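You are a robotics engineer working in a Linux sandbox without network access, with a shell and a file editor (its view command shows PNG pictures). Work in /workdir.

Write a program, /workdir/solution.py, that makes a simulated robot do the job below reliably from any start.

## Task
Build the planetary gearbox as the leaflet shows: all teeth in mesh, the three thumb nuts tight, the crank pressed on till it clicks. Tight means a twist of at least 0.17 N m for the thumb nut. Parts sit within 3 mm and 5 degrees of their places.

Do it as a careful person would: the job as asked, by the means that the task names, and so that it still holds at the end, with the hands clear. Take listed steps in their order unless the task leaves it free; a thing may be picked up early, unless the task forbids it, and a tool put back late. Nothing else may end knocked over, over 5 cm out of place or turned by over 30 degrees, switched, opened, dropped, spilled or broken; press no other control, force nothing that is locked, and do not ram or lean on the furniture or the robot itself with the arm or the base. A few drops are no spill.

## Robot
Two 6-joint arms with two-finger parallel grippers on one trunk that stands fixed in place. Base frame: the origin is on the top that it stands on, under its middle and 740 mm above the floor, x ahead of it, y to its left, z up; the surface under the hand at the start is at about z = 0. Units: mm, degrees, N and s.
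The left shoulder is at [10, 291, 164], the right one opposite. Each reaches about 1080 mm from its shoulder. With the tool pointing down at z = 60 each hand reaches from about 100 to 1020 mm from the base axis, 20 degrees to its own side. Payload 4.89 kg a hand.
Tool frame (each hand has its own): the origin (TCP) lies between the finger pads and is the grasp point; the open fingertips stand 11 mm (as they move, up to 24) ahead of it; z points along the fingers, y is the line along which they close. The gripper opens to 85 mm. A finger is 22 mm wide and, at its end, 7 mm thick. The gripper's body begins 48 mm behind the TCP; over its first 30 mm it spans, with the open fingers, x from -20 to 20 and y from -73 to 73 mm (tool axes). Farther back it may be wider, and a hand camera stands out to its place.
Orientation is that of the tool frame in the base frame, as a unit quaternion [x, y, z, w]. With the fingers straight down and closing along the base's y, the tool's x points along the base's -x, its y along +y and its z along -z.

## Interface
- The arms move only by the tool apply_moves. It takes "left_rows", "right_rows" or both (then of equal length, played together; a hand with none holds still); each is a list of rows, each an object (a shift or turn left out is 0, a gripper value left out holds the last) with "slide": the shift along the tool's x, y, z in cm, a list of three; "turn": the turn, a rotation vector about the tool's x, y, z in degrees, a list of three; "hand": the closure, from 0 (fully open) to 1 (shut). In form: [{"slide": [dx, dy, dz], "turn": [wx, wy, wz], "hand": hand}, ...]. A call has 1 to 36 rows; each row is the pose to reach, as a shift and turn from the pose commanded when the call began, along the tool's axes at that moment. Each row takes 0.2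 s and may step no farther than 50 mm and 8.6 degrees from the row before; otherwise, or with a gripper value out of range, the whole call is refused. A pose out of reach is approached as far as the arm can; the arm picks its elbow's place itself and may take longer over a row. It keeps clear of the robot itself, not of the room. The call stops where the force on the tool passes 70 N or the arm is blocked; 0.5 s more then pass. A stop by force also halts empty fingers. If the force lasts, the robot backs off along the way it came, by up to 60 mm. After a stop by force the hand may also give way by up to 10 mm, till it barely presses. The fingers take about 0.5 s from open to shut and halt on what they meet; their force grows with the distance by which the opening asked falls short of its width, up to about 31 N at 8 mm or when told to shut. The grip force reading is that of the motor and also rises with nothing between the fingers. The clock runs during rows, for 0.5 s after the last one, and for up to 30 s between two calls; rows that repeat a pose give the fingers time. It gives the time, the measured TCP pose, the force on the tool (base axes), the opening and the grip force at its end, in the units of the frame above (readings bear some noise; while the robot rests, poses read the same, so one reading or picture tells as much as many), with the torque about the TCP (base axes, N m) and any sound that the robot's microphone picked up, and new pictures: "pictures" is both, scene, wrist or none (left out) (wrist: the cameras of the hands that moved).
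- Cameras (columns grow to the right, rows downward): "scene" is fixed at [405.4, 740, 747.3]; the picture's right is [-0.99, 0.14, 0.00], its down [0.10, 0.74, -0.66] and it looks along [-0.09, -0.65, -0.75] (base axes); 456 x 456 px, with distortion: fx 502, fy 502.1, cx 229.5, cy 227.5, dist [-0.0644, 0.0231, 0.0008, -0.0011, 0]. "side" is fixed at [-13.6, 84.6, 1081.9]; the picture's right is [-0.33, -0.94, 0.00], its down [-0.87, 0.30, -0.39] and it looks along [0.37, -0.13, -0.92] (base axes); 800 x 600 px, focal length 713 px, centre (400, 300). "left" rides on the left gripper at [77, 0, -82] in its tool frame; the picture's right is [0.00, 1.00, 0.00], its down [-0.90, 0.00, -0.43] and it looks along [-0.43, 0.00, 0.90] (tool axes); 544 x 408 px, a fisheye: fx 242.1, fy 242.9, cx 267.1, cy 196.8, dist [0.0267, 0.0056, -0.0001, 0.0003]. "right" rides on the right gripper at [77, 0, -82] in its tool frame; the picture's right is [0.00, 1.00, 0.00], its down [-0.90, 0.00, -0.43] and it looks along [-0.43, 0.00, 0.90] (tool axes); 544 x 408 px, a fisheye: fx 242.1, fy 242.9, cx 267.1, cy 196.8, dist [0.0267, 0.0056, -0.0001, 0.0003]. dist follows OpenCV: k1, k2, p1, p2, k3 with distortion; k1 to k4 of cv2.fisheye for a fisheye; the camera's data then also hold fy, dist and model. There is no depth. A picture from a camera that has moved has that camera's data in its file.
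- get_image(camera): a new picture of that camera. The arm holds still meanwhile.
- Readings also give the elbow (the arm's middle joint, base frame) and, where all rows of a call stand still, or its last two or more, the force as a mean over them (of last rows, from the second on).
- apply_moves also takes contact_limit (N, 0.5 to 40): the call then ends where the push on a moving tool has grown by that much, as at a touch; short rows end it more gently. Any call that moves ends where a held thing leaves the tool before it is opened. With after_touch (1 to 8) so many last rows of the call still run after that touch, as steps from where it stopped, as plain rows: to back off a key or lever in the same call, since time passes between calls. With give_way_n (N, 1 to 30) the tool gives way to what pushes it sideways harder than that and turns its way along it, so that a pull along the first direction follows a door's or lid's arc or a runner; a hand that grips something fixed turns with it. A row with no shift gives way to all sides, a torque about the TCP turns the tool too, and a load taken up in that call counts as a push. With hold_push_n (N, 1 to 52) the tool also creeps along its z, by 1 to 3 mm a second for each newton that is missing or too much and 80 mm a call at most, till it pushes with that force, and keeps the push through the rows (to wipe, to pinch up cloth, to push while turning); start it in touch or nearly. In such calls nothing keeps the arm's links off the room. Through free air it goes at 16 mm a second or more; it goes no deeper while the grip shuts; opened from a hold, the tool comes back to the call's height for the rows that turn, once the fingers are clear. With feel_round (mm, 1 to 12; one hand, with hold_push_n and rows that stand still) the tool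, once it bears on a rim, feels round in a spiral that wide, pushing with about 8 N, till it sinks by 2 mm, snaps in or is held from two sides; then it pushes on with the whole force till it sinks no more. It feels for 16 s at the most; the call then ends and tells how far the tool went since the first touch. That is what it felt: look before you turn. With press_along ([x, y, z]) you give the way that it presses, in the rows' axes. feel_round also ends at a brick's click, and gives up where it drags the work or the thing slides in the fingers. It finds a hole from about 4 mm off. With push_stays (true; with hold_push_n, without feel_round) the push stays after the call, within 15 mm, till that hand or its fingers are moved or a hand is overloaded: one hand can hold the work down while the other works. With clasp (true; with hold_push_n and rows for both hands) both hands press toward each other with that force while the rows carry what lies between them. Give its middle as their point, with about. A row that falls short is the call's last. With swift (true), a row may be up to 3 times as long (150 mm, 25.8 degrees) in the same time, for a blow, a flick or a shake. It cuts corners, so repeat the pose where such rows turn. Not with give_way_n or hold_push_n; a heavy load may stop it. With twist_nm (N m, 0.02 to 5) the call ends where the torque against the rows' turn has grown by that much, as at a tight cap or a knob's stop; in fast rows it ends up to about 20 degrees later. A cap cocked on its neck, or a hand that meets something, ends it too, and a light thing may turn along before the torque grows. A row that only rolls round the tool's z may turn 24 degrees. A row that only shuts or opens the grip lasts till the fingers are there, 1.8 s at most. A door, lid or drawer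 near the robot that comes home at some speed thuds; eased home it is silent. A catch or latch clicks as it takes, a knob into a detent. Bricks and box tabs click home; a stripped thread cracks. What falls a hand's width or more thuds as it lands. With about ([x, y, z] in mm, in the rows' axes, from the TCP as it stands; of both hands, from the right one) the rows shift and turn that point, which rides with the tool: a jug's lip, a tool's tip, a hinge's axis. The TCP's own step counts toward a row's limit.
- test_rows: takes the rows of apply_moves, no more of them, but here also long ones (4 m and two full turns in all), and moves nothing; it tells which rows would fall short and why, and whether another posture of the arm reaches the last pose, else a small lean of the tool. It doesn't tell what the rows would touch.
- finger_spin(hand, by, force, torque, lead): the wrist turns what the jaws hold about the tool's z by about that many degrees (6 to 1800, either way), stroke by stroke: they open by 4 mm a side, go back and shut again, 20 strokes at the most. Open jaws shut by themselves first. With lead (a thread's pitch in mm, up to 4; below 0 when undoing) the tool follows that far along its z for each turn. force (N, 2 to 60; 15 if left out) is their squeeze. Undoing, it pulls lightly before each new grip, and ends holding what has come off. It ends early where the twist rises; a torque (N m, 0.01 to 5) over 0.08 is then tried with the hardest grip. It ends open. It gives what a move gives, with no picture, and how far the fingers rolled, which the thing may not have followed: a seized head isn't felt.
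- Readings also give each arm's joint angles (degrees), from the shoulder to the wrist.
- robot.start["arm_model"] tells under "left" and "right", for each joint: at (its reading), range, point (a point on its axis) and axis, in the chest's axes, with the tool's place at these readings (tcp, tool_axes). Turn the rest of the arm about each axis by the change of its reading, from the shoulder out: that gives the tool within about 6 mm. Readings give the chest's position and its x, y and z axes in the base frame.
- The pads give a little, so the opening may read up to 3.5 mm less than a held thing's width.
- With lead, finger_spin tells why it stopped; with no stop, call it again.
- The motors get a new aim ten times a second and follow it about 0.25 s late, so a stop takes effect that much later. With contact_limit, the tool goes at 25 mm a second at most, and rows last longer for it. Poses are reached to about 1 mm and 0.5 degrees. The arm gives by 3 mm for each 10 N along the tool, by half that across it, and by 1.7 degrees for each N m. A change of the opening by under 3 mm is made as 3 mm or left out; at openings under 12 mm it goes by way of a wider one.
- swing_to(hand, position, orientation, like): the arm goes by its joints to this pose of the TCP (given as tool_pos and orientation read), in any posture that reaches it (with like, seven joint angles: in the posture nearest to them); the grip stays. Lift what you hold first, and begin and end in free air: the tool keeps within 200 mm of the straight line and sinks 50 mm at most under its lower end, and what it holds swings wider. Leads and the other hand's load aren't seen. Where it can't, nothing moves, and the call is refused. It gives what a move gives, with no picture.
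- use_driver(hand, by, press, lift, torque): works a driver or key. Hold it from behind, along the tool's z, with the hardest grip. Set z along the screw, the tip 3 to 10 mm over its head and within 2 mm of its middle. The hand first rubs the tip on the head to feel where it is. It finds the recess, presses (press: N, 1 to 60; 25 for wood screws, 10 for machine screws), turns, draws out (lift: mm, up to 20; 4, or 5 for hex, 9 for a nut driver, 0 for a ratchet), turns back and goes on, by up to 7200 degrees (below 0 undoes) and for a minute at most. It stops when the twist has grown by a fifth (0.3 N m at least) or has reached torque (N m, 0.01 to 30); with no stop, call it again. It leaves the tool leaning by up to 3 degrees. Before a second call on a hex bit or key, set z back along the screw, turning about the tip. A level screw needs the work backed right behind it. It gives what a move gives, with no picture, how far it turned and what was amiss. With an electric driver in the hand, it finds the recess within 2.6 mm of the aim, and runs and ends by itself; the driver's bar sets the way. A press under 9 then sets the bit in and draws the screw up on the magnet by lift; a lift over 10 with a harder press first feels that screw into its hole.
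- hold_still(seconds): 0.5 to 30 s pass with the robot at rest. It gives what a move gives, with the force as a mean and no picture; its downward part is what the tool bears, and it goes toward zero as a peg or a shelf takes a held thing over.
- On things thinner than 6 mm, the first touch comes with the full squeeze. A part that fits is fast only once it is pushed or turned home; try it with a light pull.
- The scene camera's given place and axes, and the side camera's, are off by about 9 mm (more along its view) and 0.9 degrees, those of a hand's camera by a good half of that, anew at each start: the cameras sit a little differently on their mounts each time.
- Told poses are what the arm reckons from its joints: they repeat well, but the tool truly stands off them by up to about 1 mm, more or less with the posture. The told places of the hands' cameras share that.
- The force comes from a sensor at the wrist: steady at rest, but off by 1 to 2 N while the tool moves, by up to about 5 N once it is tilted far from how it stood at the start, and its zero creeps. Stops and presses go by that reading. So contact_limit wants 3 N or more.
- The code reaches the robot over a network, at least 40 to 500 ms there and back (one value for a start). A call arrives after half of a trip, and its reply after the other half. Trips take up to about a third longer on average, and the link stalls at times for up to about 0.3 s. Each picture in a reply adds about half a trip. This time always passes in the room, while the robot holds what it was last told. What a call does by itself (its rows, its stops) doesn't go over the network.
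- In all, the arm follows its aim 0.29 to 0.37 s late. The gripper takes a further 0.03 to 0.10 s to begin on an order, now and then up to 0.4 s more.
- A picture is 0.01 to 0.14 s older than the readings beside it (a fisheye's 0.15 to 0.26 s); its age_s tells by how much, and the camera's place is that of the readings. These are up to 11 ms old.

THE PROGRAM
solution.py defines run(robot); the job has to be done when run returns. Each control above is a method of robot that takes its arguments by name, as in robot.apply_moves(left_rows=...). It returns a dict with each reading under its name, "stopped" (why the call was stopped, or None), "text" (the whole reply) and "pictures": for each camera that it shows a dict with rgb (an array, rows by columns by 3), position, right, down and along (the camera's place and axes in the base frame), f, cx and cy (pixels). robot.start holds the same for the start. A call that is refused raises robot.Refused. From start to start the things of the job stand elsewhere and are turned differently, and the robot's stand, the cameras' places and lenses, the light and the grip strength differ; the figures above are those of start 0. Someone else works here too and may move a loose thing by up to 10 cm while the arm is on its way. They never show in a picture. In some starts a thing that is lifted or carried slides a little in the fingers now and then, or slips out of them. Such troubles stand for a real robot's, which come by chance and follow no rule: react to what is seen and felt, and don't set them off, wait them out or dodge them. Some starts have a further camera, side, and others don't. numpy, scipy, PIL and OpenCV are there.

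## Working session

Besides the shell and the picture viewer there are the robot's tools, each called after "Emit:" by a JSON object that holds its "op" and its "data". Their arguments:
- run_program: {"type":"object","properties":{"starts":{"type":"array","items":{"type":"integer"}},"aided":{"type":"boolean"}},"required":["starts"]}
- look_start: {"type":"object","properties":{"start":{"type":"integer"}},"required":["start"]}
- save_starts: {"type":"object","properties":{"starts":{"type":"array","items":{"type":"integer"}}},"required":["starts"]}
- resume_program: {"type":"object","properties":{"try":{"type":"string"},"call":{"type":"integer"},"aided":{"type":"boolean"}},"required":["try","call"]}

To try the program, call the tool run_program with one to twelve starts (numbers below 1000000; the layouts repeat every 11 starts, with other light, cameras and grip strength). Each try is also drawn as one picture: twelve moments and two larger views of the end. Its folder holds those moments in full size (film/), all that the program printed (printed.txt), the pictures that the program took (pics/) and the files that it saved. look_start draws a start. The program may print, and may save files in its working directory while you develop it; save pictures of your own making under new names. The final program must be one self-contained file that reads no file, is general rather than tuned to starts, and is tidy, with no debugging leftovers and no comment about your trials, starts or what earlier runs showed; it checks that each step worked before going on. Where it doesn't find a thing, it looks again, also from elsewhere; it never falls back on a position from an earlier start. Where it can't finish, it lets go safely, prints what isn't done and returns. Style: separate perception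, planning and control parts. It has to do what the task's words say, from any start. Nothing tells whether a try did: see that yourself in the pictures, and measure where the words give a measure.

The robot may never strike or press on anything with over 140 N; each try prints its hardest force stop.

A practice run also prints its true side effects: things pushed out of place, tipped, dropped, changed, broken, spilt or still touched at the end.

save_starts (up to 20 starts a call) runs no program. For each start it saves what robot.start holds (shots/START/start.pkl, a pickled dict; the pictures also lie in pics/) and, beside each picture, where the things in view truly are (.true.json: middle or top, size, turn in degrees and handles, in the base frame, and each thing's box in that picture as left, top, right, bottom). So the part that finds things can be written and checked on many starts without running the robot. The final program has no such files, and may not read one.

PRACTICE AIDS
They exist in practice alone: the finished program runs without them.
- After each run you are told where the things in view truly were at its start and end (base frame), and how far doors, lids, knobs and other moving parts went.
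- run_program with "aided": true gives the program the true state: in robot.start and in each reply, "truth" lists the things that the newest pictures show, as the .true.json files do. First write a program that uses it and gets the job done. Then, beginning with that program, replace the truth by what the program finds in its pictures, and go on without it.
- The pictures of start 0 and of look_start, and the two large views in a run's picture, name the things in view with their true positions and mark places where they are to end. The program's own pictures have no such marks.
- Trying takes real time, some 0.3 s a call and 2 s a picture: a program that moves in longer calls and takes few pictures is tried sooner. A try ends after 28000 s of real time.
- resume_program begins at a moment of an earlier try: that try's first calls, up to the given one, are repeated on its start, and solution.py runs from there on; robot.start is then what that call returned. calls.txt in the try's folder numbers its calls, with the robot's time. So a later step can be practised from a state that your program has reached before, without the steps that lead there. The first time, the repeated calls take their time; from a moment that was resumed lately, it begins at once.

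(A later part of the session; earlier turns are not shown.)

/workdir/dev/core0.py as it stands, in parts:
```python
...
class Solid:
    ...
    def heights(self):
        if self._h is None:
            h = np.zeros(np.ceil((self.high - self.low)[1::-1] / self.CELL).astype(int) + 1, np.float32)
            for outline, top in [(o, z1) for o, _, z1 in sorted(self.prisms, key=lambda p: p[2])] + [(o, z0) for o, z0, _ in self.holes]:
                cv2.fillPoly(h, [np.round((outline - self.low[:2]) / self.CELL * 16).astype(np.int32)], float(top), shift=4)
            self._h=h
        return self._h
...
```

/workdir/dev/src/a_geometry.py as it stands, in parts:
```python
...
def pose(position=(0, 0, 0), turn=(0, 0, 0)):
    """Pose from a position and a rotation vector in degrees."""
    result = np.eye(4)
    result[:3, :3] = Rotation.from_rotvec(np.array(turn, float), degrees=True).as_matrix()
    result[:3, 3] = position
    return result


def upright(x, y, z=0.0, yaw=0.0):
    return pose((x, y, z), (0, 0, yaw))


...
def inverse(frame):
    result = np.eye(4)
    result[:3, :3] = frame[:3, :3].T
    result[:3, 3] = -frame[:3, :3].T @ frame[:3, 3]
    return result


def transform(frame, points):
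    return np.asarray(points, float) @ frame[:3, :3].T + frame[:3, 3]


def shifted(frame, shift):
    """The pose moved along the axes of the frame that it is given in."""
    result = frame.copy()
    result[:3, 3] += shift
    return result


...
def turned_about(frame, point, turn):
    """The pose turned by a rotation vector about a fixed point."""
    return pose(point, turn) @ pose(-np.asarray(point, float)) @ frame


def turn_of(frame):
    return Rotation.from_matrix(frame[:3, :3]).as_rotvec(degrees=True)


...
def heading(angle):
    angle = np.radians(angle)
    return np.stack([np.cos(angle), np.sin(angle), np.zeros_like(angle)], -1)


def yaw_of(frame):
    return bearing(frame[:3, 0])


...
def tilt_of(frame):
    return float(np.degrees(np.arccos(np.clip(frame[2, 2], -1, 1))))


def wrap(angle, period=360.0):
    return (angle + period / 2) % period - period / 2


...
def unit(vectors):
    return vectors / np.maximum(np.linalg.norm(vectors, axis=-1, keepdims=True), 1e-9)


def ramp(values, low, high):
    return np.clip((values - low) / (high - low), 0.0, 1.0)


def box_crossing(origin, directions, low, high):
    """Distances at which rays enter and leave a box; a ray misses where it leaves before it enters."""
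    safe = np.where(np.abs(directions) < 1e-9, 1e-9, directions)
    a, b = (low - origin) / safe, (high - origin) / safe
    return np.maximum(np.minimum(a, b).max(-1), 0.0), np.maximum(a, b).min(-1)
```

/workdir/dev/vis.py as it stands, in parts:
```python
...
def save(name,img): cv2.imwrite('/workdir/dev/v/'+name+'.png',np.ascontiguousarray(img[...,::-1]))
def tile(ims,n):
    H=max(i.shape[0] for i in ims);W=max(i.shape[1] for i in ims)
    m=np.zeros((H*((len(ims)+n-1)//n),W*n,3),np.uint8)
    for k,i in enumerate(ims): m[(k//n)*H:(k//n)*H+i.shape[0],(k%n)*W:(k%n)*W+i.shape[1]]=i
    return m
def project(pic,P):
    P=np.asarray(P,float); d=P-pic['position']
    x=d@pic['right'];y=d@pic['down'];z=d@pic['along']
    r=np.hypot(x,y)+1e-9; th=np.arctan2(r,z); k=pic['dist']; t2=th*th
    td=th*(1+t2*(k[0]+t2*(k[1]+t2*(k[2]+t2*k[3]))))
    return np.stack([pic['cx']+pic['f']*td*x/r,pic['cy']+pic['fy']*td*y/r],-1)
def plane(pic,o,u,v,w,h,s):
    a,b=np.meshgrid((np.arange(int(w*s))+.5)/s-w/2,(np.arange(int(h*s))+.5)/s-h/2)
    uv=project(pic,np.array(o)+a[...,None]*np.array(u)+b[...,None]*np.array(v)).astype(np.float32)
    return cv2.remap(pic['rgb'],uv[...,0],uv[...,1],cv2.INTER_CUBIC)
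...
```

View /workdir/dev/v/a.png

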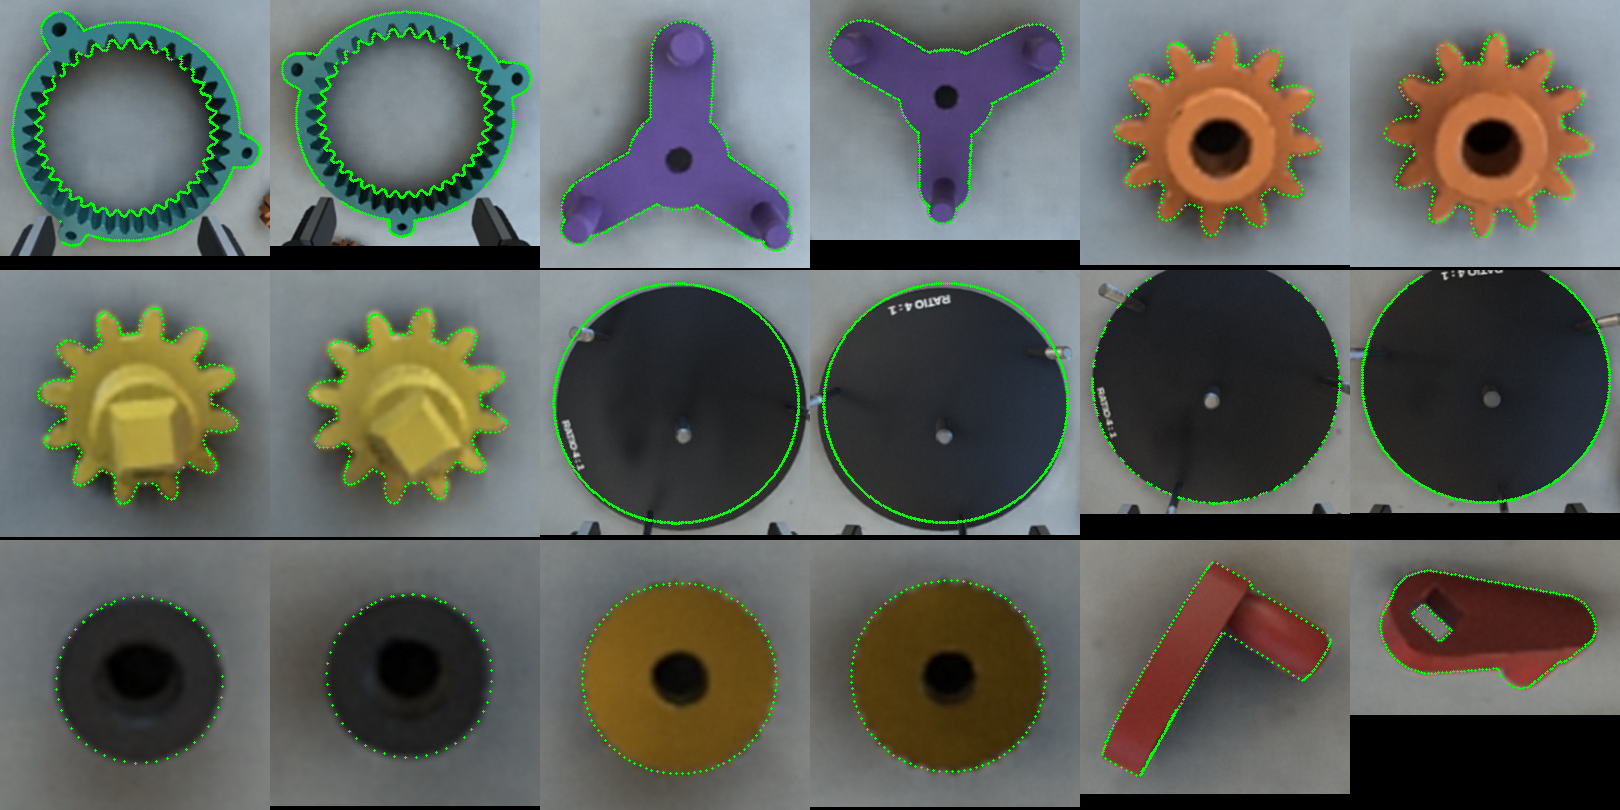

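```bash
cd /workdir
cd dev; cat > src/b_models.py <<'EOF'


# ======================================================================================================
# Part models
# ======================================================================================================

def circle(radius, centre=(0, 0), count=48):
    return radius * heading(np.arange(count) * 360.0 / count)[:, :2] + np.asarray(centre)[:2]


def bar(length, start_radius, end_radius, angle=0.0):
    """Outline of a round-ended arm that runs from the origin toward `angle`."""
    taper = np.degrees(np.arcsin((start_radius - end_radius) / length))
    nose = end_radius * heading(np.linspace(taper - 90, 90 - taper, 24)) + (length, 0, 0)
    tail = start_radius * heading(np.linspace(90 - taper, 270 + taper, 24))
    return transform(upright(0, 0, 0, angle), np.vstack([nose, tail]))[:, :2]


def toothed(count, flank):
    """Outline with `count` teeth, one along x; `flank` lists (radius, half width) from root to tip."""
    radius, half_width = np.array(flank, float).T
    angle = np.degrees(np.arcsin(half_width / radius))
    angles = np.concatenate([-angle, angle[::-1]]) + 360.0 / count * np.arange(count)[:, None]
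    return (np.concatenate([radius, radius[::-1]])[None, :, None] * heading(angles))[..., :2].reshape(-1, 2)


def square(half_side, angle=0.0):
    return half_side * np.sqrt(2) * heading(angle + 45.0 + 90.0 * np.arange(4))[:, :2]


class Solid:
    """Upright prisms (outline, bottom, top) less holes, kept as a height map and as points on their edges."""
    CELL = 0.2

    def __init__(self, prisms, holes=(), spacing=1.0):
        edges = [self._edges(*prism, spacing) for prism in [*prisms, *holes]]
        self.points, self.along, self.corners, self.on_top = (np.concatenate(part) for part in zip(*edges))
        self.low, self.high = self.points.min(0) - (1, 1, 0), self.points.max(0) + (1, 1, 0)
        self.heights = np.full(np.ceil((self.high - self.low)[1::-1] / self.CELL).astype(int) + 1, -1, np.float32)
        layers = [(outline, top) for outline, _, top in sorted(prisms, key=lambda prism: prism[2])]
        for outline, height in layers + [(outline, -1) for outline, _, _ in holes]:
            cells = np.round((outline - self.low[:2]) / self.CELL * 16).astype(np.int32)
            cv2.fillPoly(self.heights, [cells], float(height), shift=4)
        self.skin = self._skin(spacing)

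    @staticmethod
    def _edges(outline, bottom, top, spacing):
        """Points on both rims and on the upright lines, their directions, the sides that meet at each upright
        line, and which points lie on the top rim."""
        sides = np.roll(outline, -1, 0) - outline
        counts = np.maximum(np.round(np.linalg.norm(sides, axis=1) / spacing), 1).astype(int)
        index = np.repeat(np.arange(len(outline)), counts)
        share = np.concatenate([(np.arange(count) + 0.5) / count for count in counts])
        rim = outline[index] + share[:, None] * sides[index]
        levels = np.linspace(bottom, top, 2 * max(1, int((top - bottom) / spacing / 1.5)) + 1)[1::2]
        walls = np.c_[np.repeat(outline, len(levels), 0), np.tile(levels, len(outline))]
        points = np.vstack([np.c_[rim, np.full(len(rim), z)] for z in (top, bottom)] + [walls])
        along = np.vstack([np.c_[unit(sides[index]), np.zeros(len(rim))]] * 2 + [np.tile(UP, (len(walls), 1))])
        corners = np.vstack([np.zeros((2 * len(rim), 4)),
                             np.repeat(np.c_[sides, np.roll(sides, 1, 0)], len(levels), 0)])
        return points, along, corners, np.arange(len(points)) < len(rim)

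    def _skin(self, spacing):
        """Points all over the surface."""
        stride = round(spacing / self.CELL)
        levels = np.linspace(self.low[2] + 0.01, self.high[2] - 0.01, int((self.high - self.low)[2] / spacing) + 2)
        filled = self.heights[::stride, ::stride, None] > levels
        row, column, level = np.nonzero(filled & ~ndimage.binary_erosion(filled))
        return np.c_[self.low[:2] + np.c_[column, row] * stride * self.CELL, levels[level]]

    def hit(self, origin, directions):
        """Distance along each ray to the solid, infinite where the ray misses it."""
        near, far = box_crossing(origin, directions, self.low, self.high)
        result = np.full(len(directions), np.inf)
        crossing = np.flatnonzero(near < far)
        if len(crossing):
            span = (far - near)[crossing, None]
            steps = np.linspace(0.002, 0.998, int(np.clip(span.max() / 0.5, 8, 120)))
            depth = (near[crossing, None] + span * steps).astype(np.float32)
            x, y, z = (np.float32(origin[k]) + depth * directions[crossing, k, None].astype(np.float32)
                       for k in range(3))
            rows = np.clip(((y - self.low[1]) / self.CELL + 0.5).astype(int), 0, self.heights.shape[0] - 1)
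            columns = np.clip(((x - self.low[0]) / self.CELL + 0.5).astype(int), 0, self.heights.shape[1] - 1)
            inside = self.heights[rows, columns] > z
            found = inside.any(1)
            result[crossing[found]] = depth[found, inside[found].argmax(1)]
        return result


@dataclass(eq=False)
class Kind:
    """A sort of part. Its frame has the origin under its bore and z up, as it sits in the gearbox."""
    name: str
    count: int
    colour: object          # a hue in degrees, or 'dark', 'black', 'white' or 'steel'
    solid: Solid
    period: float           # turn about z after which it looks the same; 0 for a round part
    area: tuple             # least and greatest area that it covers in a picture, in square mm
    creases: bool = False   # whether the rims of its top faces stand out against its own walls


@dataclass(eq=False)
class Thing:
    kind: Kind
    pose: np.ndarray
    mounted: bool = False

    @property
    def centre(self):
        return transform(self.pose, self.kind.solid.skin.mean(0))


PLATE_RADIUS, PLATE_TOP = 82.0, 8.0
STUD_CIRCLE, STUD_TOP = 69.5, 58.0
STUD_ANGLES = (90.0, 210.0, 330.0)
PIN_CIRCLE = 36.0
PIN_ANGLES = (30.0, 150.0, 270.0)
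STUD_PLACES = STUD_CIRCLE * heading(np.array(STUD_ANGLES))
PIN_PLACES = PIN_CIRCLE * heading(np.array(PIN_ANGLES))
TOOTH_PITCH = 30.0
GEAR_OUTLINE = toothed(12, [(14.8, 2.25), (17.0, 2.25), (19.0, 1.6), (20.4, 0.7)])

BASE = Kind('base', 1, 'dark', Solid([(circle(81.8, count=120), 4.0, 7.8)], spacing=2.0), 0, (14000, 30000))
STUDS = Kind('studs', 1, 'steel', Solid([(circle(3.0, place, 24), 34.0, 57.5) for place in STUD_PLACES]), 120, (0, 0))
RING = Kind('ring gear', 1, 180.0, Solid(
    [(circle(63.1, count=120), 0.3, 19.8)] + [(bar(STUD_CIRCLE, 8.7, 8.7, angle), 0.3, 19.8) for angle in STUD_ANGLES],
    [(toothed(36, [(52.4, 3.5), (54.9, 2.35), (57.4, 1.0)]), 0.3, 19.8)]
    + [(circle(3.6, place, 20), 0.3, 19.8) for place in STUD_PLACES]), 120, (2200, 11000), creases=True)
CARRIER = Kind('planet carrier', 1, 265.0, Solid(
    [(circle(17.2), 0.3, 7.8)] + [(bar(PIN_CIRCLE, 9.9, 9.9, angle), 0.3, 7.8) for angle in PIN_ANGLES]
    + [(circle(4.85, place, 24), 7.8, 27.0) for place in PIN_PLACES]), 120, (1200, 4500))
PLANET = Kind('planet gear', 3, 20.0, Solid([(GEAR_OUTLINE, 0.4, 11.5), (circle(9.95), 11.5, 23.5)]), 30, (500, 1900))
SUN = Kind('sun gear', 1, 51.0, Solid(
    [(GEAR_OUTLINE, 0.4, 11.4), (circle(8.9), 11.4, 40.5), (square(5.0, 45.0), 40.5, 50.7)]), 90, (650, 2400))
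SPACER = Kind('spacer', 3, 'black', Solid([(circle(7.4), 0.4, 14.4)], spacing=0.8), 0, (90, 400))
BRIDGE = Kind('bearing bridge', 1, 'white', Solid(
    [(circle(19.0), 0.3, 5.8), (circle(15.5), 5.8, 13.7)]
    + [(bar(STUD_CIRCLE, 8.7, 8.7, angle), 0.3, 5.8) for angle in STUD_ANGLES],
    [(circle(9.4), 0.3, 13.7)] + [(circle(3.6, place, 20), 0.3, 5.8) for place in STUD_PLACES]),
    120, (2000, 6000), creases=True)
NUT = Kind('thumb nut', 3, 42.0, Solid([(circle(11.65), 3.1, 12.8)], spacing=0.8), 0, (220, 700))
CRANK = Kind('crank', 1, 0.0, Solid(
    [(bar(37.8, 11.8, 7.85), 0.5, 11.4), (circle(6.85, (37.8, 0), 24), 11.4, 35.2)],
    [(square(5.55, 45.0), 0.5, 11.4)]), 360, (500, 1900))
LOOSE_KINDS = (RING, CARRIER, PLANET, SUN, SPACER, BRIDGE, NUT, CRANK)

# The leaflet leans back from its lower edge. Its frame: origin in the middle of that edge, x toward its back.
LEAFLET_WIDTH, LEAFLET_DEPTH, LEAFLET_HEIGHT = 420.0, 193.0, 265.0


def fingertip_reach(opening):
    """How far the fingertips stand ahead of the TCP; the fingers swing forward as they close."""
    return 11.0 + np.sqrt(57.15 ** 2 - (opening / 2 - 4.9) ** 2) - 43.0 - (85.0 - opening) / 85.0 * 0.9


def gripper_boxes(opening):
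    """The fingertips, the finger links and the body as boxes (low corner, high corner) in the tool frame."""
    half, tip = opening / 2, fingertip_reach(opening)
    finger = [((-11.0, half, tip - 38.0), (11.0, half + 7.5, tip)),
              ((-14.0, half, tip - 56.0), (14.0, half + 21.0, tip - 36.0)),
              ((-20.0, half / 2, -78.0), (20.0, max(half + 31.0, 62.0), tip - 52.0))]
    mirrored = [((low[0], -high[1], low[2]), (high[0], -low[1], high[2])) for low, high in finger]
    body = [((-20.0, -44.0, -78.0), (20.0, 44.0, -48.0)), ((-38.0, -62.0, -140.0), (38.0, 62.0, -72.0))]
    return np.array(finger + mirrored + body)
EOF
cat > src/c_perception.py <<'EOF'


# ======================================================================================================
# Perception
# ======================================================================================================

@dataclass
class Mount:
    """How a hand camera sits on its tool: as the robot tells it, and the correction found by calibration."""
    told: np.ndarray
    correction: np.ndarray = field(default_factory=lambda: np.eye(4))


def camera_pose(picture):
    result = pose(picture['position'])
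    axes = np.stack([picture['right'], picture['down'], picture['along']], 1)
    result[:3, :3] = Rotation.from_matrix(axes).as_matrix()
    return result


def sample(image, pixels):
    """Interpolated values of an image at pixels of any shape (..., 2)."""
    flat = np.asarray(pixels, np.float32).reshape(-1, 2)
    padded = np.resize(flat, (len(flat) // 256 + 1, 256, 2))
    values = cv2.remap(image, padded, None, cv2.INTER_LINEAR, borderMode=cv2.BORDER_CONSTANT)
    return values.reshape(-1, *image.shape[2:])[:len(flat)].reshape(*pixels.shape[:-1], *image.shape[2:])


class View:
    """One picture of a hand's fisheye camera, scaled so that the bare table is white with a brightness of 1."""

    def __init__(self, picture, mount, opening):
        self.mount, self.opening = mount, opening
        self.told = camera_pose(picture)
        self.tool = self.told @ inverse(mount.told)
        self.focal = np.array([picture['f'], picture.get('fy', picture['f'])])
        self.middle = np.array([picture['cx'], picture['cy']])
        self.distortion = np.array(picture['dist'], float)[:4]
        rgb = np.asarray(picture['rgb'], np.float32)
        self.free = self._free_pixels(rgb)
        self.image = rgb / self._table_colour(rgb[self.free > 0][::7])
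        self.hue, self.saturation, self.value = cv2.split(
            cv2.cvtColor(cv2.GaussianBlur(self.image, (0, 0), 0.7), cv2.COLOR_RGB2HSV))
        self._likeness = {}

    @property
    def camera(self):
        return self.told @ self.mount.correction

    @property
    def eye(self):
        return self.camera[:3, 3]

    def _free_pixels(self, rgb):
        """Mask of the pixels that lie inside the lens's circle and do not show the gripper."""
        height, width = rgb.shape[:2]
        pixels = np.stack(np.meshgrid(np.arange(0, width, 2), np.arange(0, height, 2)), -1) + 0.5
        to_tool = inverse(self.tool)
        rays = (self.rays(pixels) @ to_tool[:3, :3].T).reshape(-1, 3).astype(np.float32)
        free = np.linalg.norm((pixels - self.middle) / self.focal, axis=-1).ravel() < 1.1
        for low, high in gripper_boxes(self.opening):
            near, far = box_crossing(transform(to_tool, self.eye).astype(np.float32), rays, low - 0.7, high + 0.7)
            free &= near >= far
        mask = cv2.resize(free.reshape(pixels.shape[:2]).astype(np.float32), (width, height),
                          interpolation=cv2.INTER_NEAREST)
        return cv2.erode(mask, np.ones((3, 3)), borderValue=0)

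    @staticmethod
    def _table_colour(colours):
        value = colours.max(1)
        grey = (value - colours.min(1) < 0.27 * value) & (value > 0.6 * np.percentile(value, 85))
        return np.median(colours[grey] if grey.sum() > 50 else colours, 0) + 1.0

    def _bend(self, angle):
        return 1.0 + np.polyval([*self.distortion[::-1], 0.0], angle * angle)

    def lens(self, points):
        """Pixels of points given in the camera's frame."""
        off_axis = np.hypot(points[..., 0], points[..., 1]) + 1e-9
        angle = np.arctan2(off_axis, points[..., 2])
        return self.middle + self.focal * points[..., :2] * (angle * self._bend(angle) / off_axis)[..., None]

    def project(self, points):
        return self.lens(transform(inverse(self.camera), points))

    def rays(self, pixels):
        bent = (pixels - self.middle) / self.focal
        size = np.linalg.norm(bent, axis=-1) + 1e-9
        angle = size
        for _ in range(4):
            angle = size / self._bend(angle)
        local = np.concatenate([bent * (np.sin(angle) / size)[..., None], np.cos(angle)[..., None]], -1)
        return local @ self.camera[:3, :3].T

    def on_level(self, pixels, z):
        """Where the rays through these pixels meet a level plane."""
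        rays = self.rays(np.asarray(pixels, float))
        return self.eye + rays * ((z - self.eye[2]) / np.minimum(rays[..., 2], -1e-3))[..., None]

    def sees(self, points):
        return sample(self.free, self.project(points)) > 0.99

    def pixels_per_mm(self, point):
        return self.focal[0] / np.linalg.norm(point - self.eye)

    def likeness(self, colour):
        """Map of how much each pixel looks like a part of this colour, from 0 to 1."""
        if colour not in self._likeness:
            self._likeness[colour] = self._compute_likeness(colour).astype(np.float32)
        return self._likeness[colour]

    def _compute_likeness(self, colour):
        vivid = ramp(self.saturation, 0.2, 0.42) * ramp(self.saturation * self.value, 0.04, 0.1)
        if colour == 'dark':
            return ramp(self.value, 0.62, 0.4) * (1 - ramp(self.saturation * self.value, 0.14, 0.24))
        if colour == 'black':
            return ramp(self.value / self._background(), 0.75, 0.5) * (1 - ramp(self.saturation * self.value, 0.1, 0.18))
        if colour == 'white':
            return ramp(self.value / self._background(), 1.06, 1.18) * (1 - vivid)
        if colour == 'steel':
            smooth = cv2.medianBlur(np.clip(self.image * 140, 0, 255).astype(np.uint8), 35) / 140.0
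            return ramp(np.linalg.norm(self.image - smooth, axis=2), 0.05, 0.25)
        return vivid * ramp(np.abs(wrap(self.hue - colour)), 17.0, 9.0)

    def _background(self):
        """Brightness of the table round each pixel."""
        table_like = (self.free > 0) & (self.saturation < 0.2) & (self.value > 0.5)
        small = (np.where(table_like, np.minimum(self.value, 1.8), 1.0)[::4, ::4] * 140).astype(np.uint8)
        return cv2.resize(cv2.medianBlur(small, 27), self.value.shape[::-1]).astype(np.float32) / 140.0

    def edge_feature(self, colour, crease):
        """Map that is higher on the inner side of a part's edge than on the outer side."""
        if colour in ('dark', 'black'):
            return 1.0 / (self.value + 0.1)
        if colour == 'white':
            return (self.value * (1.0 - self.saturation) + 0.05) ** 2
        return (self.likeness(colour) * self.value if crease else self.likeness(colour)) + 0.2


# ---- Fitting a model's edges to pictures -------------------------------------------------------------

@dataclass
class Edges:
    """Points on a model (in its frame) with the pixels where the picture shows them."""
    view: View
    points: np.ndarray
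    pixels: np.ndarray
    normals: np.ndarray
    sought: int

    def misfit(self, model_to_camera):
        return ((self.view.lens(transform(model_to_camera, self.points)) - self.pixels) * self.normals).sum(1)


@dataclass
class Fit:
    pose: np.ndarray
    support: float      # share of the model's visible edge points that lie on an edge of the picture
    count: int          # number of those points


def depths(thing, view, pixels):
    to_thing = inverse(thing.pose)
    return thing.kind.solid.hit(transform(to_thing, view.eye), view.rays(pixels) @ to_thing[:3, :3].T)


def visible_edges(thing, view, others, with_creases):
    """The model's edge points that the view should show: points, pixels, outward normals, crease or outline."""
    solid = thing.kind.solid
    eye = transform(inverse(thing.pose), view.eye)
    to_eye, sides = eye[:2] - solid.points[:, :2], solid.corners
    facing = [sides[:, k] * to_eye[:, 1] - sides[:, k + 1] * to_eye[:, 0] for k in (0, 2)]
    index = np.flatnonzero(facing[0] * facing[1] <= 0)
    pixels = view.project(transform(thing.pose, solid.points[index]))
    tangents = view.project(transform(thing.pose, solid.points[index] + 0.2 * solid.along[index])) - pixels
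    distance = np.linalg.norm(solid.points[index] - eye, axis=1)
    normals = unit(tangents)[:, ::-1] * (1, -1)
    keep = np.linalg.norm(tangents, axis=1) > 0.06 * view.focal[0] / distance
    keep &= np.minimum(sample(view.free, pixels + 2 * normals), sample(view.free, pixels - 2 * normals)) > 0.99
    index, pixels, normals, distance = index[keep], pixels[keep], normals[keep], distance[keep]

    ahead, behind = (depths(thing, view, pixels + side * normals) for side in (0.7, -0.7))
    outline = np.isfinite(ahead) != np.isfinite(behind)
    outward = np.where(np.isfinite(ahead), -1.0, 1.0)
    crease = np.zeros(len(index), bool)
    if with_creases:
        to_local = thing.pose[:3, :3]
        sunk = [solid.points[index, 2] - eye[2] - np.minimum(depths(thing, view, pixels + side * normals), 1e4)
                * (view.rays(pixels + side * normals) @ to_local)[:, 2] for side in (2.0, -2.0)]
        level = [np.abs(drop) < 0.55 for drop in sunk]
        crease = solid.on_top[index] & ~outline & ((level[0] & (sunk[1] > 0.7)) | (level[1] & (sunk[0] > 0.7)))
        outward = np.where(crease, np.where(level[0], -1.0, 1.0), outward)
    keep = outline | crease
    index, pixels, distance, crease = index[keep], pixels[keep], distance[keep], crease[keep]
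    normals = (normals * outward[:, None])[keep]

    keep = np.isfinite(depths(thing, view, pixels - 2.5 * normals))
    keep &= crease | np.isinf(depths(thing, view, pixels + 3.0 * normals))
    for other in others:
        for side in (-2.5, 2.5):
            depth = depths(other, view, pixels + side * normals)
            keep &= np.isinf(depth) if other.kind.colour == thing.kind.colour else depth > distance - 1.0
    return solid.points[index[keep]], pixels[keep], normals[keep], crease[keep]


def find_edges(thing, view, reach, others=()):
    """Searches across each of the model's edges, `reach` pixels either way, for that edge in the picture."""
    points, pixels, normals, crease = visible_edges(thing, view, others, thing.kind.creases and reach <= 4)
    if not len(points):
        return Edges(view, points, pixels, normals, 0)
    offsets = np.arange(-reach - 2.5, reach + 2.51, 0.5)
    lines = pixels[:, None] + offsets[None, :, None] * normals[:, None]
    colours = sample(view.image, lines)
    slope = ndimage.gaussian_filter1d(np.linalg.norm(colours[:, 2:] - colours[:, :-2], axis=2), 1.0, axis=1)[:, 3:-3]
    feature = sample(view.edge_feature(thing.kind.colour, False), lines)
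    if crease.any():
        feature[crease] = sample(view.edge_feature(thing.kind.colour, True), lines[crease])
    drop = (1.0 - feature[:, 8:] / np.maximum(feature[:, :-8], 1e-3))[:, 1:-1]
    free = sample(view.free, lines)
    offsets = offsets[5:-5]
    before, here, after = slope[:, :-2], slope[:, 1:-1], slope[:, 2:]
    usable = (here >= before) & (here > after) & (drop > 0.15) & (np.minimum(free[:, 9:-1], free[:, 1:-9]) > 0.5)
    score = usable * drop * np.sqrt(here) * (1.0 - 0.3 * (offsets / reach) ** 2)
    best = np.arange(len(points)), score.argmax(1)
    peak = offsets[best[1]] + 0.25 * (before - after)[best] / np.minimum((before - 2 * here + after)[best], -1e-6)
    found = score[best] > 0
    return Edges(view, points[found], (pixels + peak[:, None] * normals)[found], normals[found], len(points))


def nudged(frame, change, pivot):
    """The pose shifted by change[:3] and turned by change[3:6] about the point `pivot` of its own frame."""
    return shifted(turned_about(frame, transform(frame, pivot), change[3:6]), change[:3])


def refine(kinds, start, views, spread, others=(), reaches=(6, 3, 2, 2), expected=None):
    """Fits the pose shared by rigidly joined models. `spread` tells how far the three shifts and three turns may
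    plausibly lie from the expected pose."""
    expected = start if expected is None else expected
    pivot = kinds[0].solid.skin.mean(0) * UP
    change = np.zeros(7)
    change[:3] = transform(start, pivot) - transform(expected, pivot)
    change[3:6] = turn_of(start @ inverse(expected))
    spread = np.array([*spread, 0.3])       # the last unknown is how far blur moves all edges outward
    found = []

    def misfits(values):
        placed = nudged(expected, values, pivot)
        return [edges.misfit(to_camera @ placed) + values[6] for edges, to_camera in found]

    def residuals(values, softness):
        weighted = [np.sign(misfit) * np.sqrt(np.log1p((misfit / softness) ** 2)) * softness
                    / (0.8 * np.sqrt(max(len(misfit), 150) / 150)) for misfit in misfits(values)]
        return np.concatenate(weighted + [values / spread])

    for reach in reaches:
        placed = nudged(expected, change, pivot)
        found = [(find_edges(Thing(kind, placed), view, reach, others), inverse(view.camera))
                 for view in views for kind in kinds]
        change = least_squares(residuals, change, args=(0.3 * reach,), x_scale=np.minimum(spread, 1), max_nfev=8).x
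    count = sum(int((np.abs(misfit) < 1.0).sum()) for misfit in misfits(change))
    return Fit(nudged(expected, change, pivot), count / max(1, sum(edges.sought for edges, _ in found)), count)


def calibrate(mount, views, plate):
    """Finds the mount's correction from views of the base plate. Returns the plate's fit."""
    values = np.zeros(8)
    spread = np.array([8.0, 8.0, 15.0, 1.0, 1.0, 1.0, 50.0, 50.0])
    found = []

    def misfits(trial):
        correction, placed = pose(trial[:3], trial[3:6]), shifted(plate, (*trial[6:], 0))
        return np.concatenate([edges.misfit(inverse(edges.view.told @ correction) @ placed) for edges in found])

    for reach in (36, 18, 8, 4, 2, 2):
        found = [find_edges(Thing(BASE, shifted(plate, (*values[6:], 0))), view, reach) for view in views]
        values = least_squares(lambda trial: np.r_[misfits(trial), trial / spread], values,
                               loss='soft_l1', f_scale=0.1 * reach, max_nfev=20).x
        mount.correction = pose(values[:3], values[3:6])
    count = int((np.abs(misfits(values)) < 1.0).sum())
    return Fit(shifted(plate, (*values[6:], 0)), count / max(1, sum(edges.sought for edges in found)), count)


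# ---- Finding a part's pose without a close guess ----------------------------------------------------

def match_silhouette(kind, guess, view, radius):
    """Slides the model's silhouette up to `radius` mm over the part's colour. Returns the score and the pose."""
    points = transform(guess, kind.solid.skin)
    centre = points.mean(0)
    scale = view.pixels_per_mm(centre)
    pixels = np.round(view.project(points)).astype(int)
    margin = int(radius * scale) + 2
    low, high = pixels.min(0) - 3, pixels.max(0) + 4
    if (high - low).max() > 900 or not view.sees(points[::20]).any():
        return -np.inf, guess
    shape = np.zeros((high - low)[::-1], np.float32)
    shape[pixels[:, 1] - low[1], pixels[:, 0] - low[0]] = 1.0
    shape = cv2.morphologyEx(shape, cv2.MORPH_CLOSE, np.ones((int(1.5 * scale) + 2,) * 2), borderValue=0)
    evidence = (2.0 * view.likeness(kind.colour) - 1.0) * view.free
    window = cv2.warpAffine(evidence, np.c_[np.eye(2), margin - low], tuple(int(n) for n in high - low + 2 * margin))
    _, score, _, corner = cv2.minMaxLoc(cv2.matchTemplate(window, shape, cv2.TM_CCORR))
    moved = view.on_level(view.project(centre) + np.array(corner) - margin, centre[2])
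    return score / scale ** 2, shifted(guess, moved - centre)


def resting_poses(kind):
    """Ways in which a part can lie on the table, each with the turn about the vertical that repeats it."""
    def resting(turn):
        points = transform(pose(turn=turn), kind.solid.skin)
        return pose((0, 0, -points[:, 2].min()), turn)

    ways = [(np.eye(4), kind.period)]
    if kind is CRANK:
        ways += [(pose((0, 0, 12.0), (0, 6.0, 0)) @ pose(turn=(side * 90.0, 0, 0)), 360) for side in (1, -1)]
    return ways


def locate(kind, near, views, radius=25.0, others=()):
    """Best pose of a part that lies on the table within `radius` of a point; the last view is the closest."""
    matches = []
    for way, period in resting_poses(kind):
        step = 5.0 if kind in (RING, BRIDGE, PLANET, SUN) else 10.0
        for yaw in np.arange(0, max(period, 1), step):
            guess = upright(0, 0, 0, yaw) @ way
            guess = shifted(guess, (np.asarray(near) - Thing(kind, guess).centre) * (1, 1, 0))
            matches.append(match_silhouette(kind, guess, views[-1], radius))
    matches.sort(key=lambda match: -match[0])
    fits = []
    for score, guess in matches[:3]:
        if score > 0.3 * kind.area[0] and score > 0.8 * matches[0][0]:
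            guess = match_silhouette(kind, guess, views[-1], 4.0)[1]
            fits.append(refine([kind], guess, views, (20, 20, 0.8, 0.01, 0.01, 20), others))
    return max(fits, key=lambda fit: fit.support, default=None)


def locate_studs(plate, views, others=()):
    """The base's pose, given where its plate is: tries every turn and fits the best one."""
    turns = np.arange(-60.0, 60.0, 1.0)
    axis = (STUD_PLACES[:, None] + np.linspace(40.0, 56.0, 6)[:, None] * UP).reshape(-1, 3)
    points = np.array([transform(plate @ upright(0, 0, 0, turn), axis) for turn in turns])
    score = sum(sample(view.likeness('steel') * view.free, view.project(points)).sum(1) for view in views)
    best = turns[ndimage.gaussian_filter1d(score, 1.0, mode='wrap').argmax()]
    return refine([BASE, STUDS], plate @ upright(0, 0, 0, best), views, (5, 5, 0.8, 0.01, 0.01, 5), others, (4, 3, 2))
EOF
cat > load.py <<'EOF'
import glob,pickle,sys,time
_src=''.join(open(f).read() for f in sorted(glob.glob('/workdir/dev/src/*.py')))
open('/tmp/_all.py','w').write(_src)
exec(compile(_src,'/tmp/_all.py','exec'))
import vis
np.set_printoptions(suppress=True,precision=2,linewidth=170)
def overlay(view,things,size=300,pad=14,others=(),reach=2):
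    es=[visible_edges(t,view,others,t.kind.creases) for t in things]
    uv=np.vstack([e[1] for e in es]); cr=np.concatenate([e[3] for e in es])
    if not len(uv): return np.zeros((10,10,3),np.uint8)
    lo=np.maximum(uv.min(0).astype(int)-pad,0); hi=uv.max(0).astype(int)+pad
    sc=size/max(hi-lo)
    rgb=np.clip(view.image*170*(0.6+0.4*view.free[...,None]),0,255).astype(np.uint8)
    im=cv2.resize(rgb[lo[1]:hi[1],lo[0]:hi[0]],None,fx=sc,fy=sc,interpolation=cv2.INTER_CUBIC)
    for p,c in zip((uv-lo+.5)*sc-.5,cr):
        x,y=np.round(p).astype(int)
        if 0<=y<im.shape[0] and 0<=x<im.shape[1]: im[max(y-1,0):y+1,max(x-1,0):x+1]=(255,0,255) if c else (0,255,0)
    return im
def show(T): return f'{T[:3,3].round(2)} yaw {yaw_of(T):.2f} tilt {tilt_of(T):.2f}'
EOF
cat > t1.py <<'EOF'
from load import *
L=pickle.load(open('../runs/006_start6/log.pkl','rb'))
M={}
for h in HANDS:
    ms=[]
    for p in L:
        if p['hand']==h:
            T=np.eye(4);T[:3,:3]=p['tool'][1];T[:3,3]=p['tool'][0]; ms.append(inverse(T)@camera_pose(p))
    print(h,np.mean([m[:3,3] for m in ms],0),np.std([m[:3,3] for m in ms],0)); M[h]=Mount(ms[1])
def views(t,h): return [View(p,M[h],85) for p in L if p['tag']==t and p['hand']==h]
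ims=[]
for h in HANDS:
    t0=time.time(); vs=views('base',h); t1=time.time(); f=calibrate(M[h],vs,upright(276,0)); print(h,show(f.pose),f.support,M[h].correction[:3,3],turn_of(M[h].correction),t1-t0,time.time()-t1)
    vs=views('base',h)
    for sub in (vs,vs[:2],vs[2:4],vs[4:6]):
        g=locate_studs(f.pose,sub); print('  studs',show(g.pose),g.support)
    ims.append(overlay(vs[2],[Thing(BASE,g.pose),Thing(STUDS,g.pose)],400))
for t,k,h,c in (('ring',RING,'left',(329,190)),('carrier',CARRIER,'left',(543,327)),('planet',PLANET,'left',(490,408)),('sun',SUN,'left',(139,118)),('spacer',SPACER,'right',(429,-234)),('bridge',BRIDGE,'right',(375,-357)),('nut',NUT,'right',(313,-169)),('crank',CRANK,'right',(245,-285))):
    vs=views(t,h)
    for i in range(0,len(vs)-1,2):
        t0=time.time(); f=locate(k,(*c,0),vs[i:i+2]); print(t,show(f.pose) if f else None,f and round(f.support,2),f and f.count,round(time.time()-t0,2))
    if f and t in('ring','bridge','sun'): ims.append(overlay(vs[2],[Thing(k,f.pose)],400))
ims.append(np.clip(vs[0].image*170*(0.5+0.5*vs[0].free[...,None]),0,255).astype(np.uint8))
vis.save('a',vis.tile(ims,3))
EOF
python3 t1.py
```

```text
left [ 74.51   0.07 -76.85] [0.26 0.25 0.16]
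right [ 76.67   0.03 -81.66] [0.8  0.69 0.19]
left [274.99  -1.57   0.  ] yaw 0.00 tilt 0.00 0.9509641873278237 [ -4.34  -1.98 -16.52] [ 0.02  0.63 -0.24] 0.47041869163513184 0.24868035316467285
  studs [274.99  -1.61   0.11] yaw 41.29 tilt 0.00 0.7769314472252449
  studs [274.9   -1.74  -0.11] yaw 41.40 tilt 0.00 0.7586618876941458
  studs [275.05  -1.48   0.22] yaw 41.24 tilt 0.00 0.778343949044586
  studs [274.99  -1.67   0.15] yaw 41.24 tilt 0.00 0.8397163120567376
right [268.55   7.93   0.  ] yaw 0.00 tilt 0.00 0.9685534591194969 [-0.96  0.14  8.16] [0.26 0.74 0.  ] 0.39751219749450684 0.2255721092224121
  studs [268.54   7.91   0.19] yaw 38.34 tilt 0.00 0.7519494987003342
  studs [268.54   7.66  -0.13] yaw 38.35 tilt 0.00 0.7565543071161048
  studs [268.43   7.95   0.47] yaw 38.22 tilt 0.00 0.7553191489361702
  studs [268.52   8.05   0.19] yaw 38.34 tilt 0.00 0.8133704735376045
ring [322.39 189.27  -1.25] yaw 28.57 tilt 0.00 0.83 2613 1.16
ring [322.64 189.47  -1.4 ] yaw 28.54 tilt 0.00 0.86 2720 1.09
ring [322.65 189.86  -1.38] yaw 28.56 tilt 0.00 0.87 2686 1.09
carrier [552.04 325.48  -0.9 ] yaw 28.35 tilt 0.00 0.87 533 0.14
carrier [552.45 325.66  -1.58] yaw 28.31 tilt 0.00 0.83 483 0.15
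carrier [552.14 325.8   -1.46] yaw 28.32 tilt 0.00 0.89 537 0.14
planet [490.3  406.63  -0.91] yaw -3.42 tilt 0.00 0.88 344 0.25
planet [490.12 406.86  -0.39] yaw 26.44 tilt 0.00 0.81 316 0.28
planet [490.52 407.24  -1.34] yaw -3.38 tilt 0.00 0.83 326 0.39
sun [138.86 116.98  -0.99] yaw 81.16 tilt 0.00 0.89 379 0.55
sun [138.91 117.04  -0.41] yaw 81.19 tilt 0.00 0.91 392 0.27
spacer [ 428.29 -233.01   -0.54] yaw 3.80 tilt 0.00 1.0 134 0.06
spacer [ 428.42 -233.11   -0.42] yaw 4.33 tilt 0.00 0.99 134 0.06
spacer [ 428.56 -232.92   -1.31] yaw 5.77 tilt 0.00 0.99 136 0.04
bridge [ 363.97 -360.99   -2.09] yaw 48.03 tilt 0.00 0.7 1263 0.37
bridge [ 364.22 -360.74   -1.79] yaw 48.04 tilt 0.00 0.67 1115 0.35
bridge [ 364.21 -360.41   -2.14] yaw 48.08 tilt 0.00 0.66 1088 0.51
nut [ 312.81 -168.     -0.95] yaw -1.39 tilt 0.00 1.0 216 0.08
nut [ 312.96 -168.07   -1.11] yaw -0.20 tilt 0.00 0.94 205 0.08
nut [ 312.93 -168.2    -0.87] yaw 4.57 tilt 0.00 0.98 214 0.06
crank [ 269.54 -279.02   11.5 ] yaw -120.45 tilt 90.00 0.76 316 0.52
crank [ 269.55 -278.95   11.32] yaw -120.31 tilt 90.00 0.93 382 0.66
```

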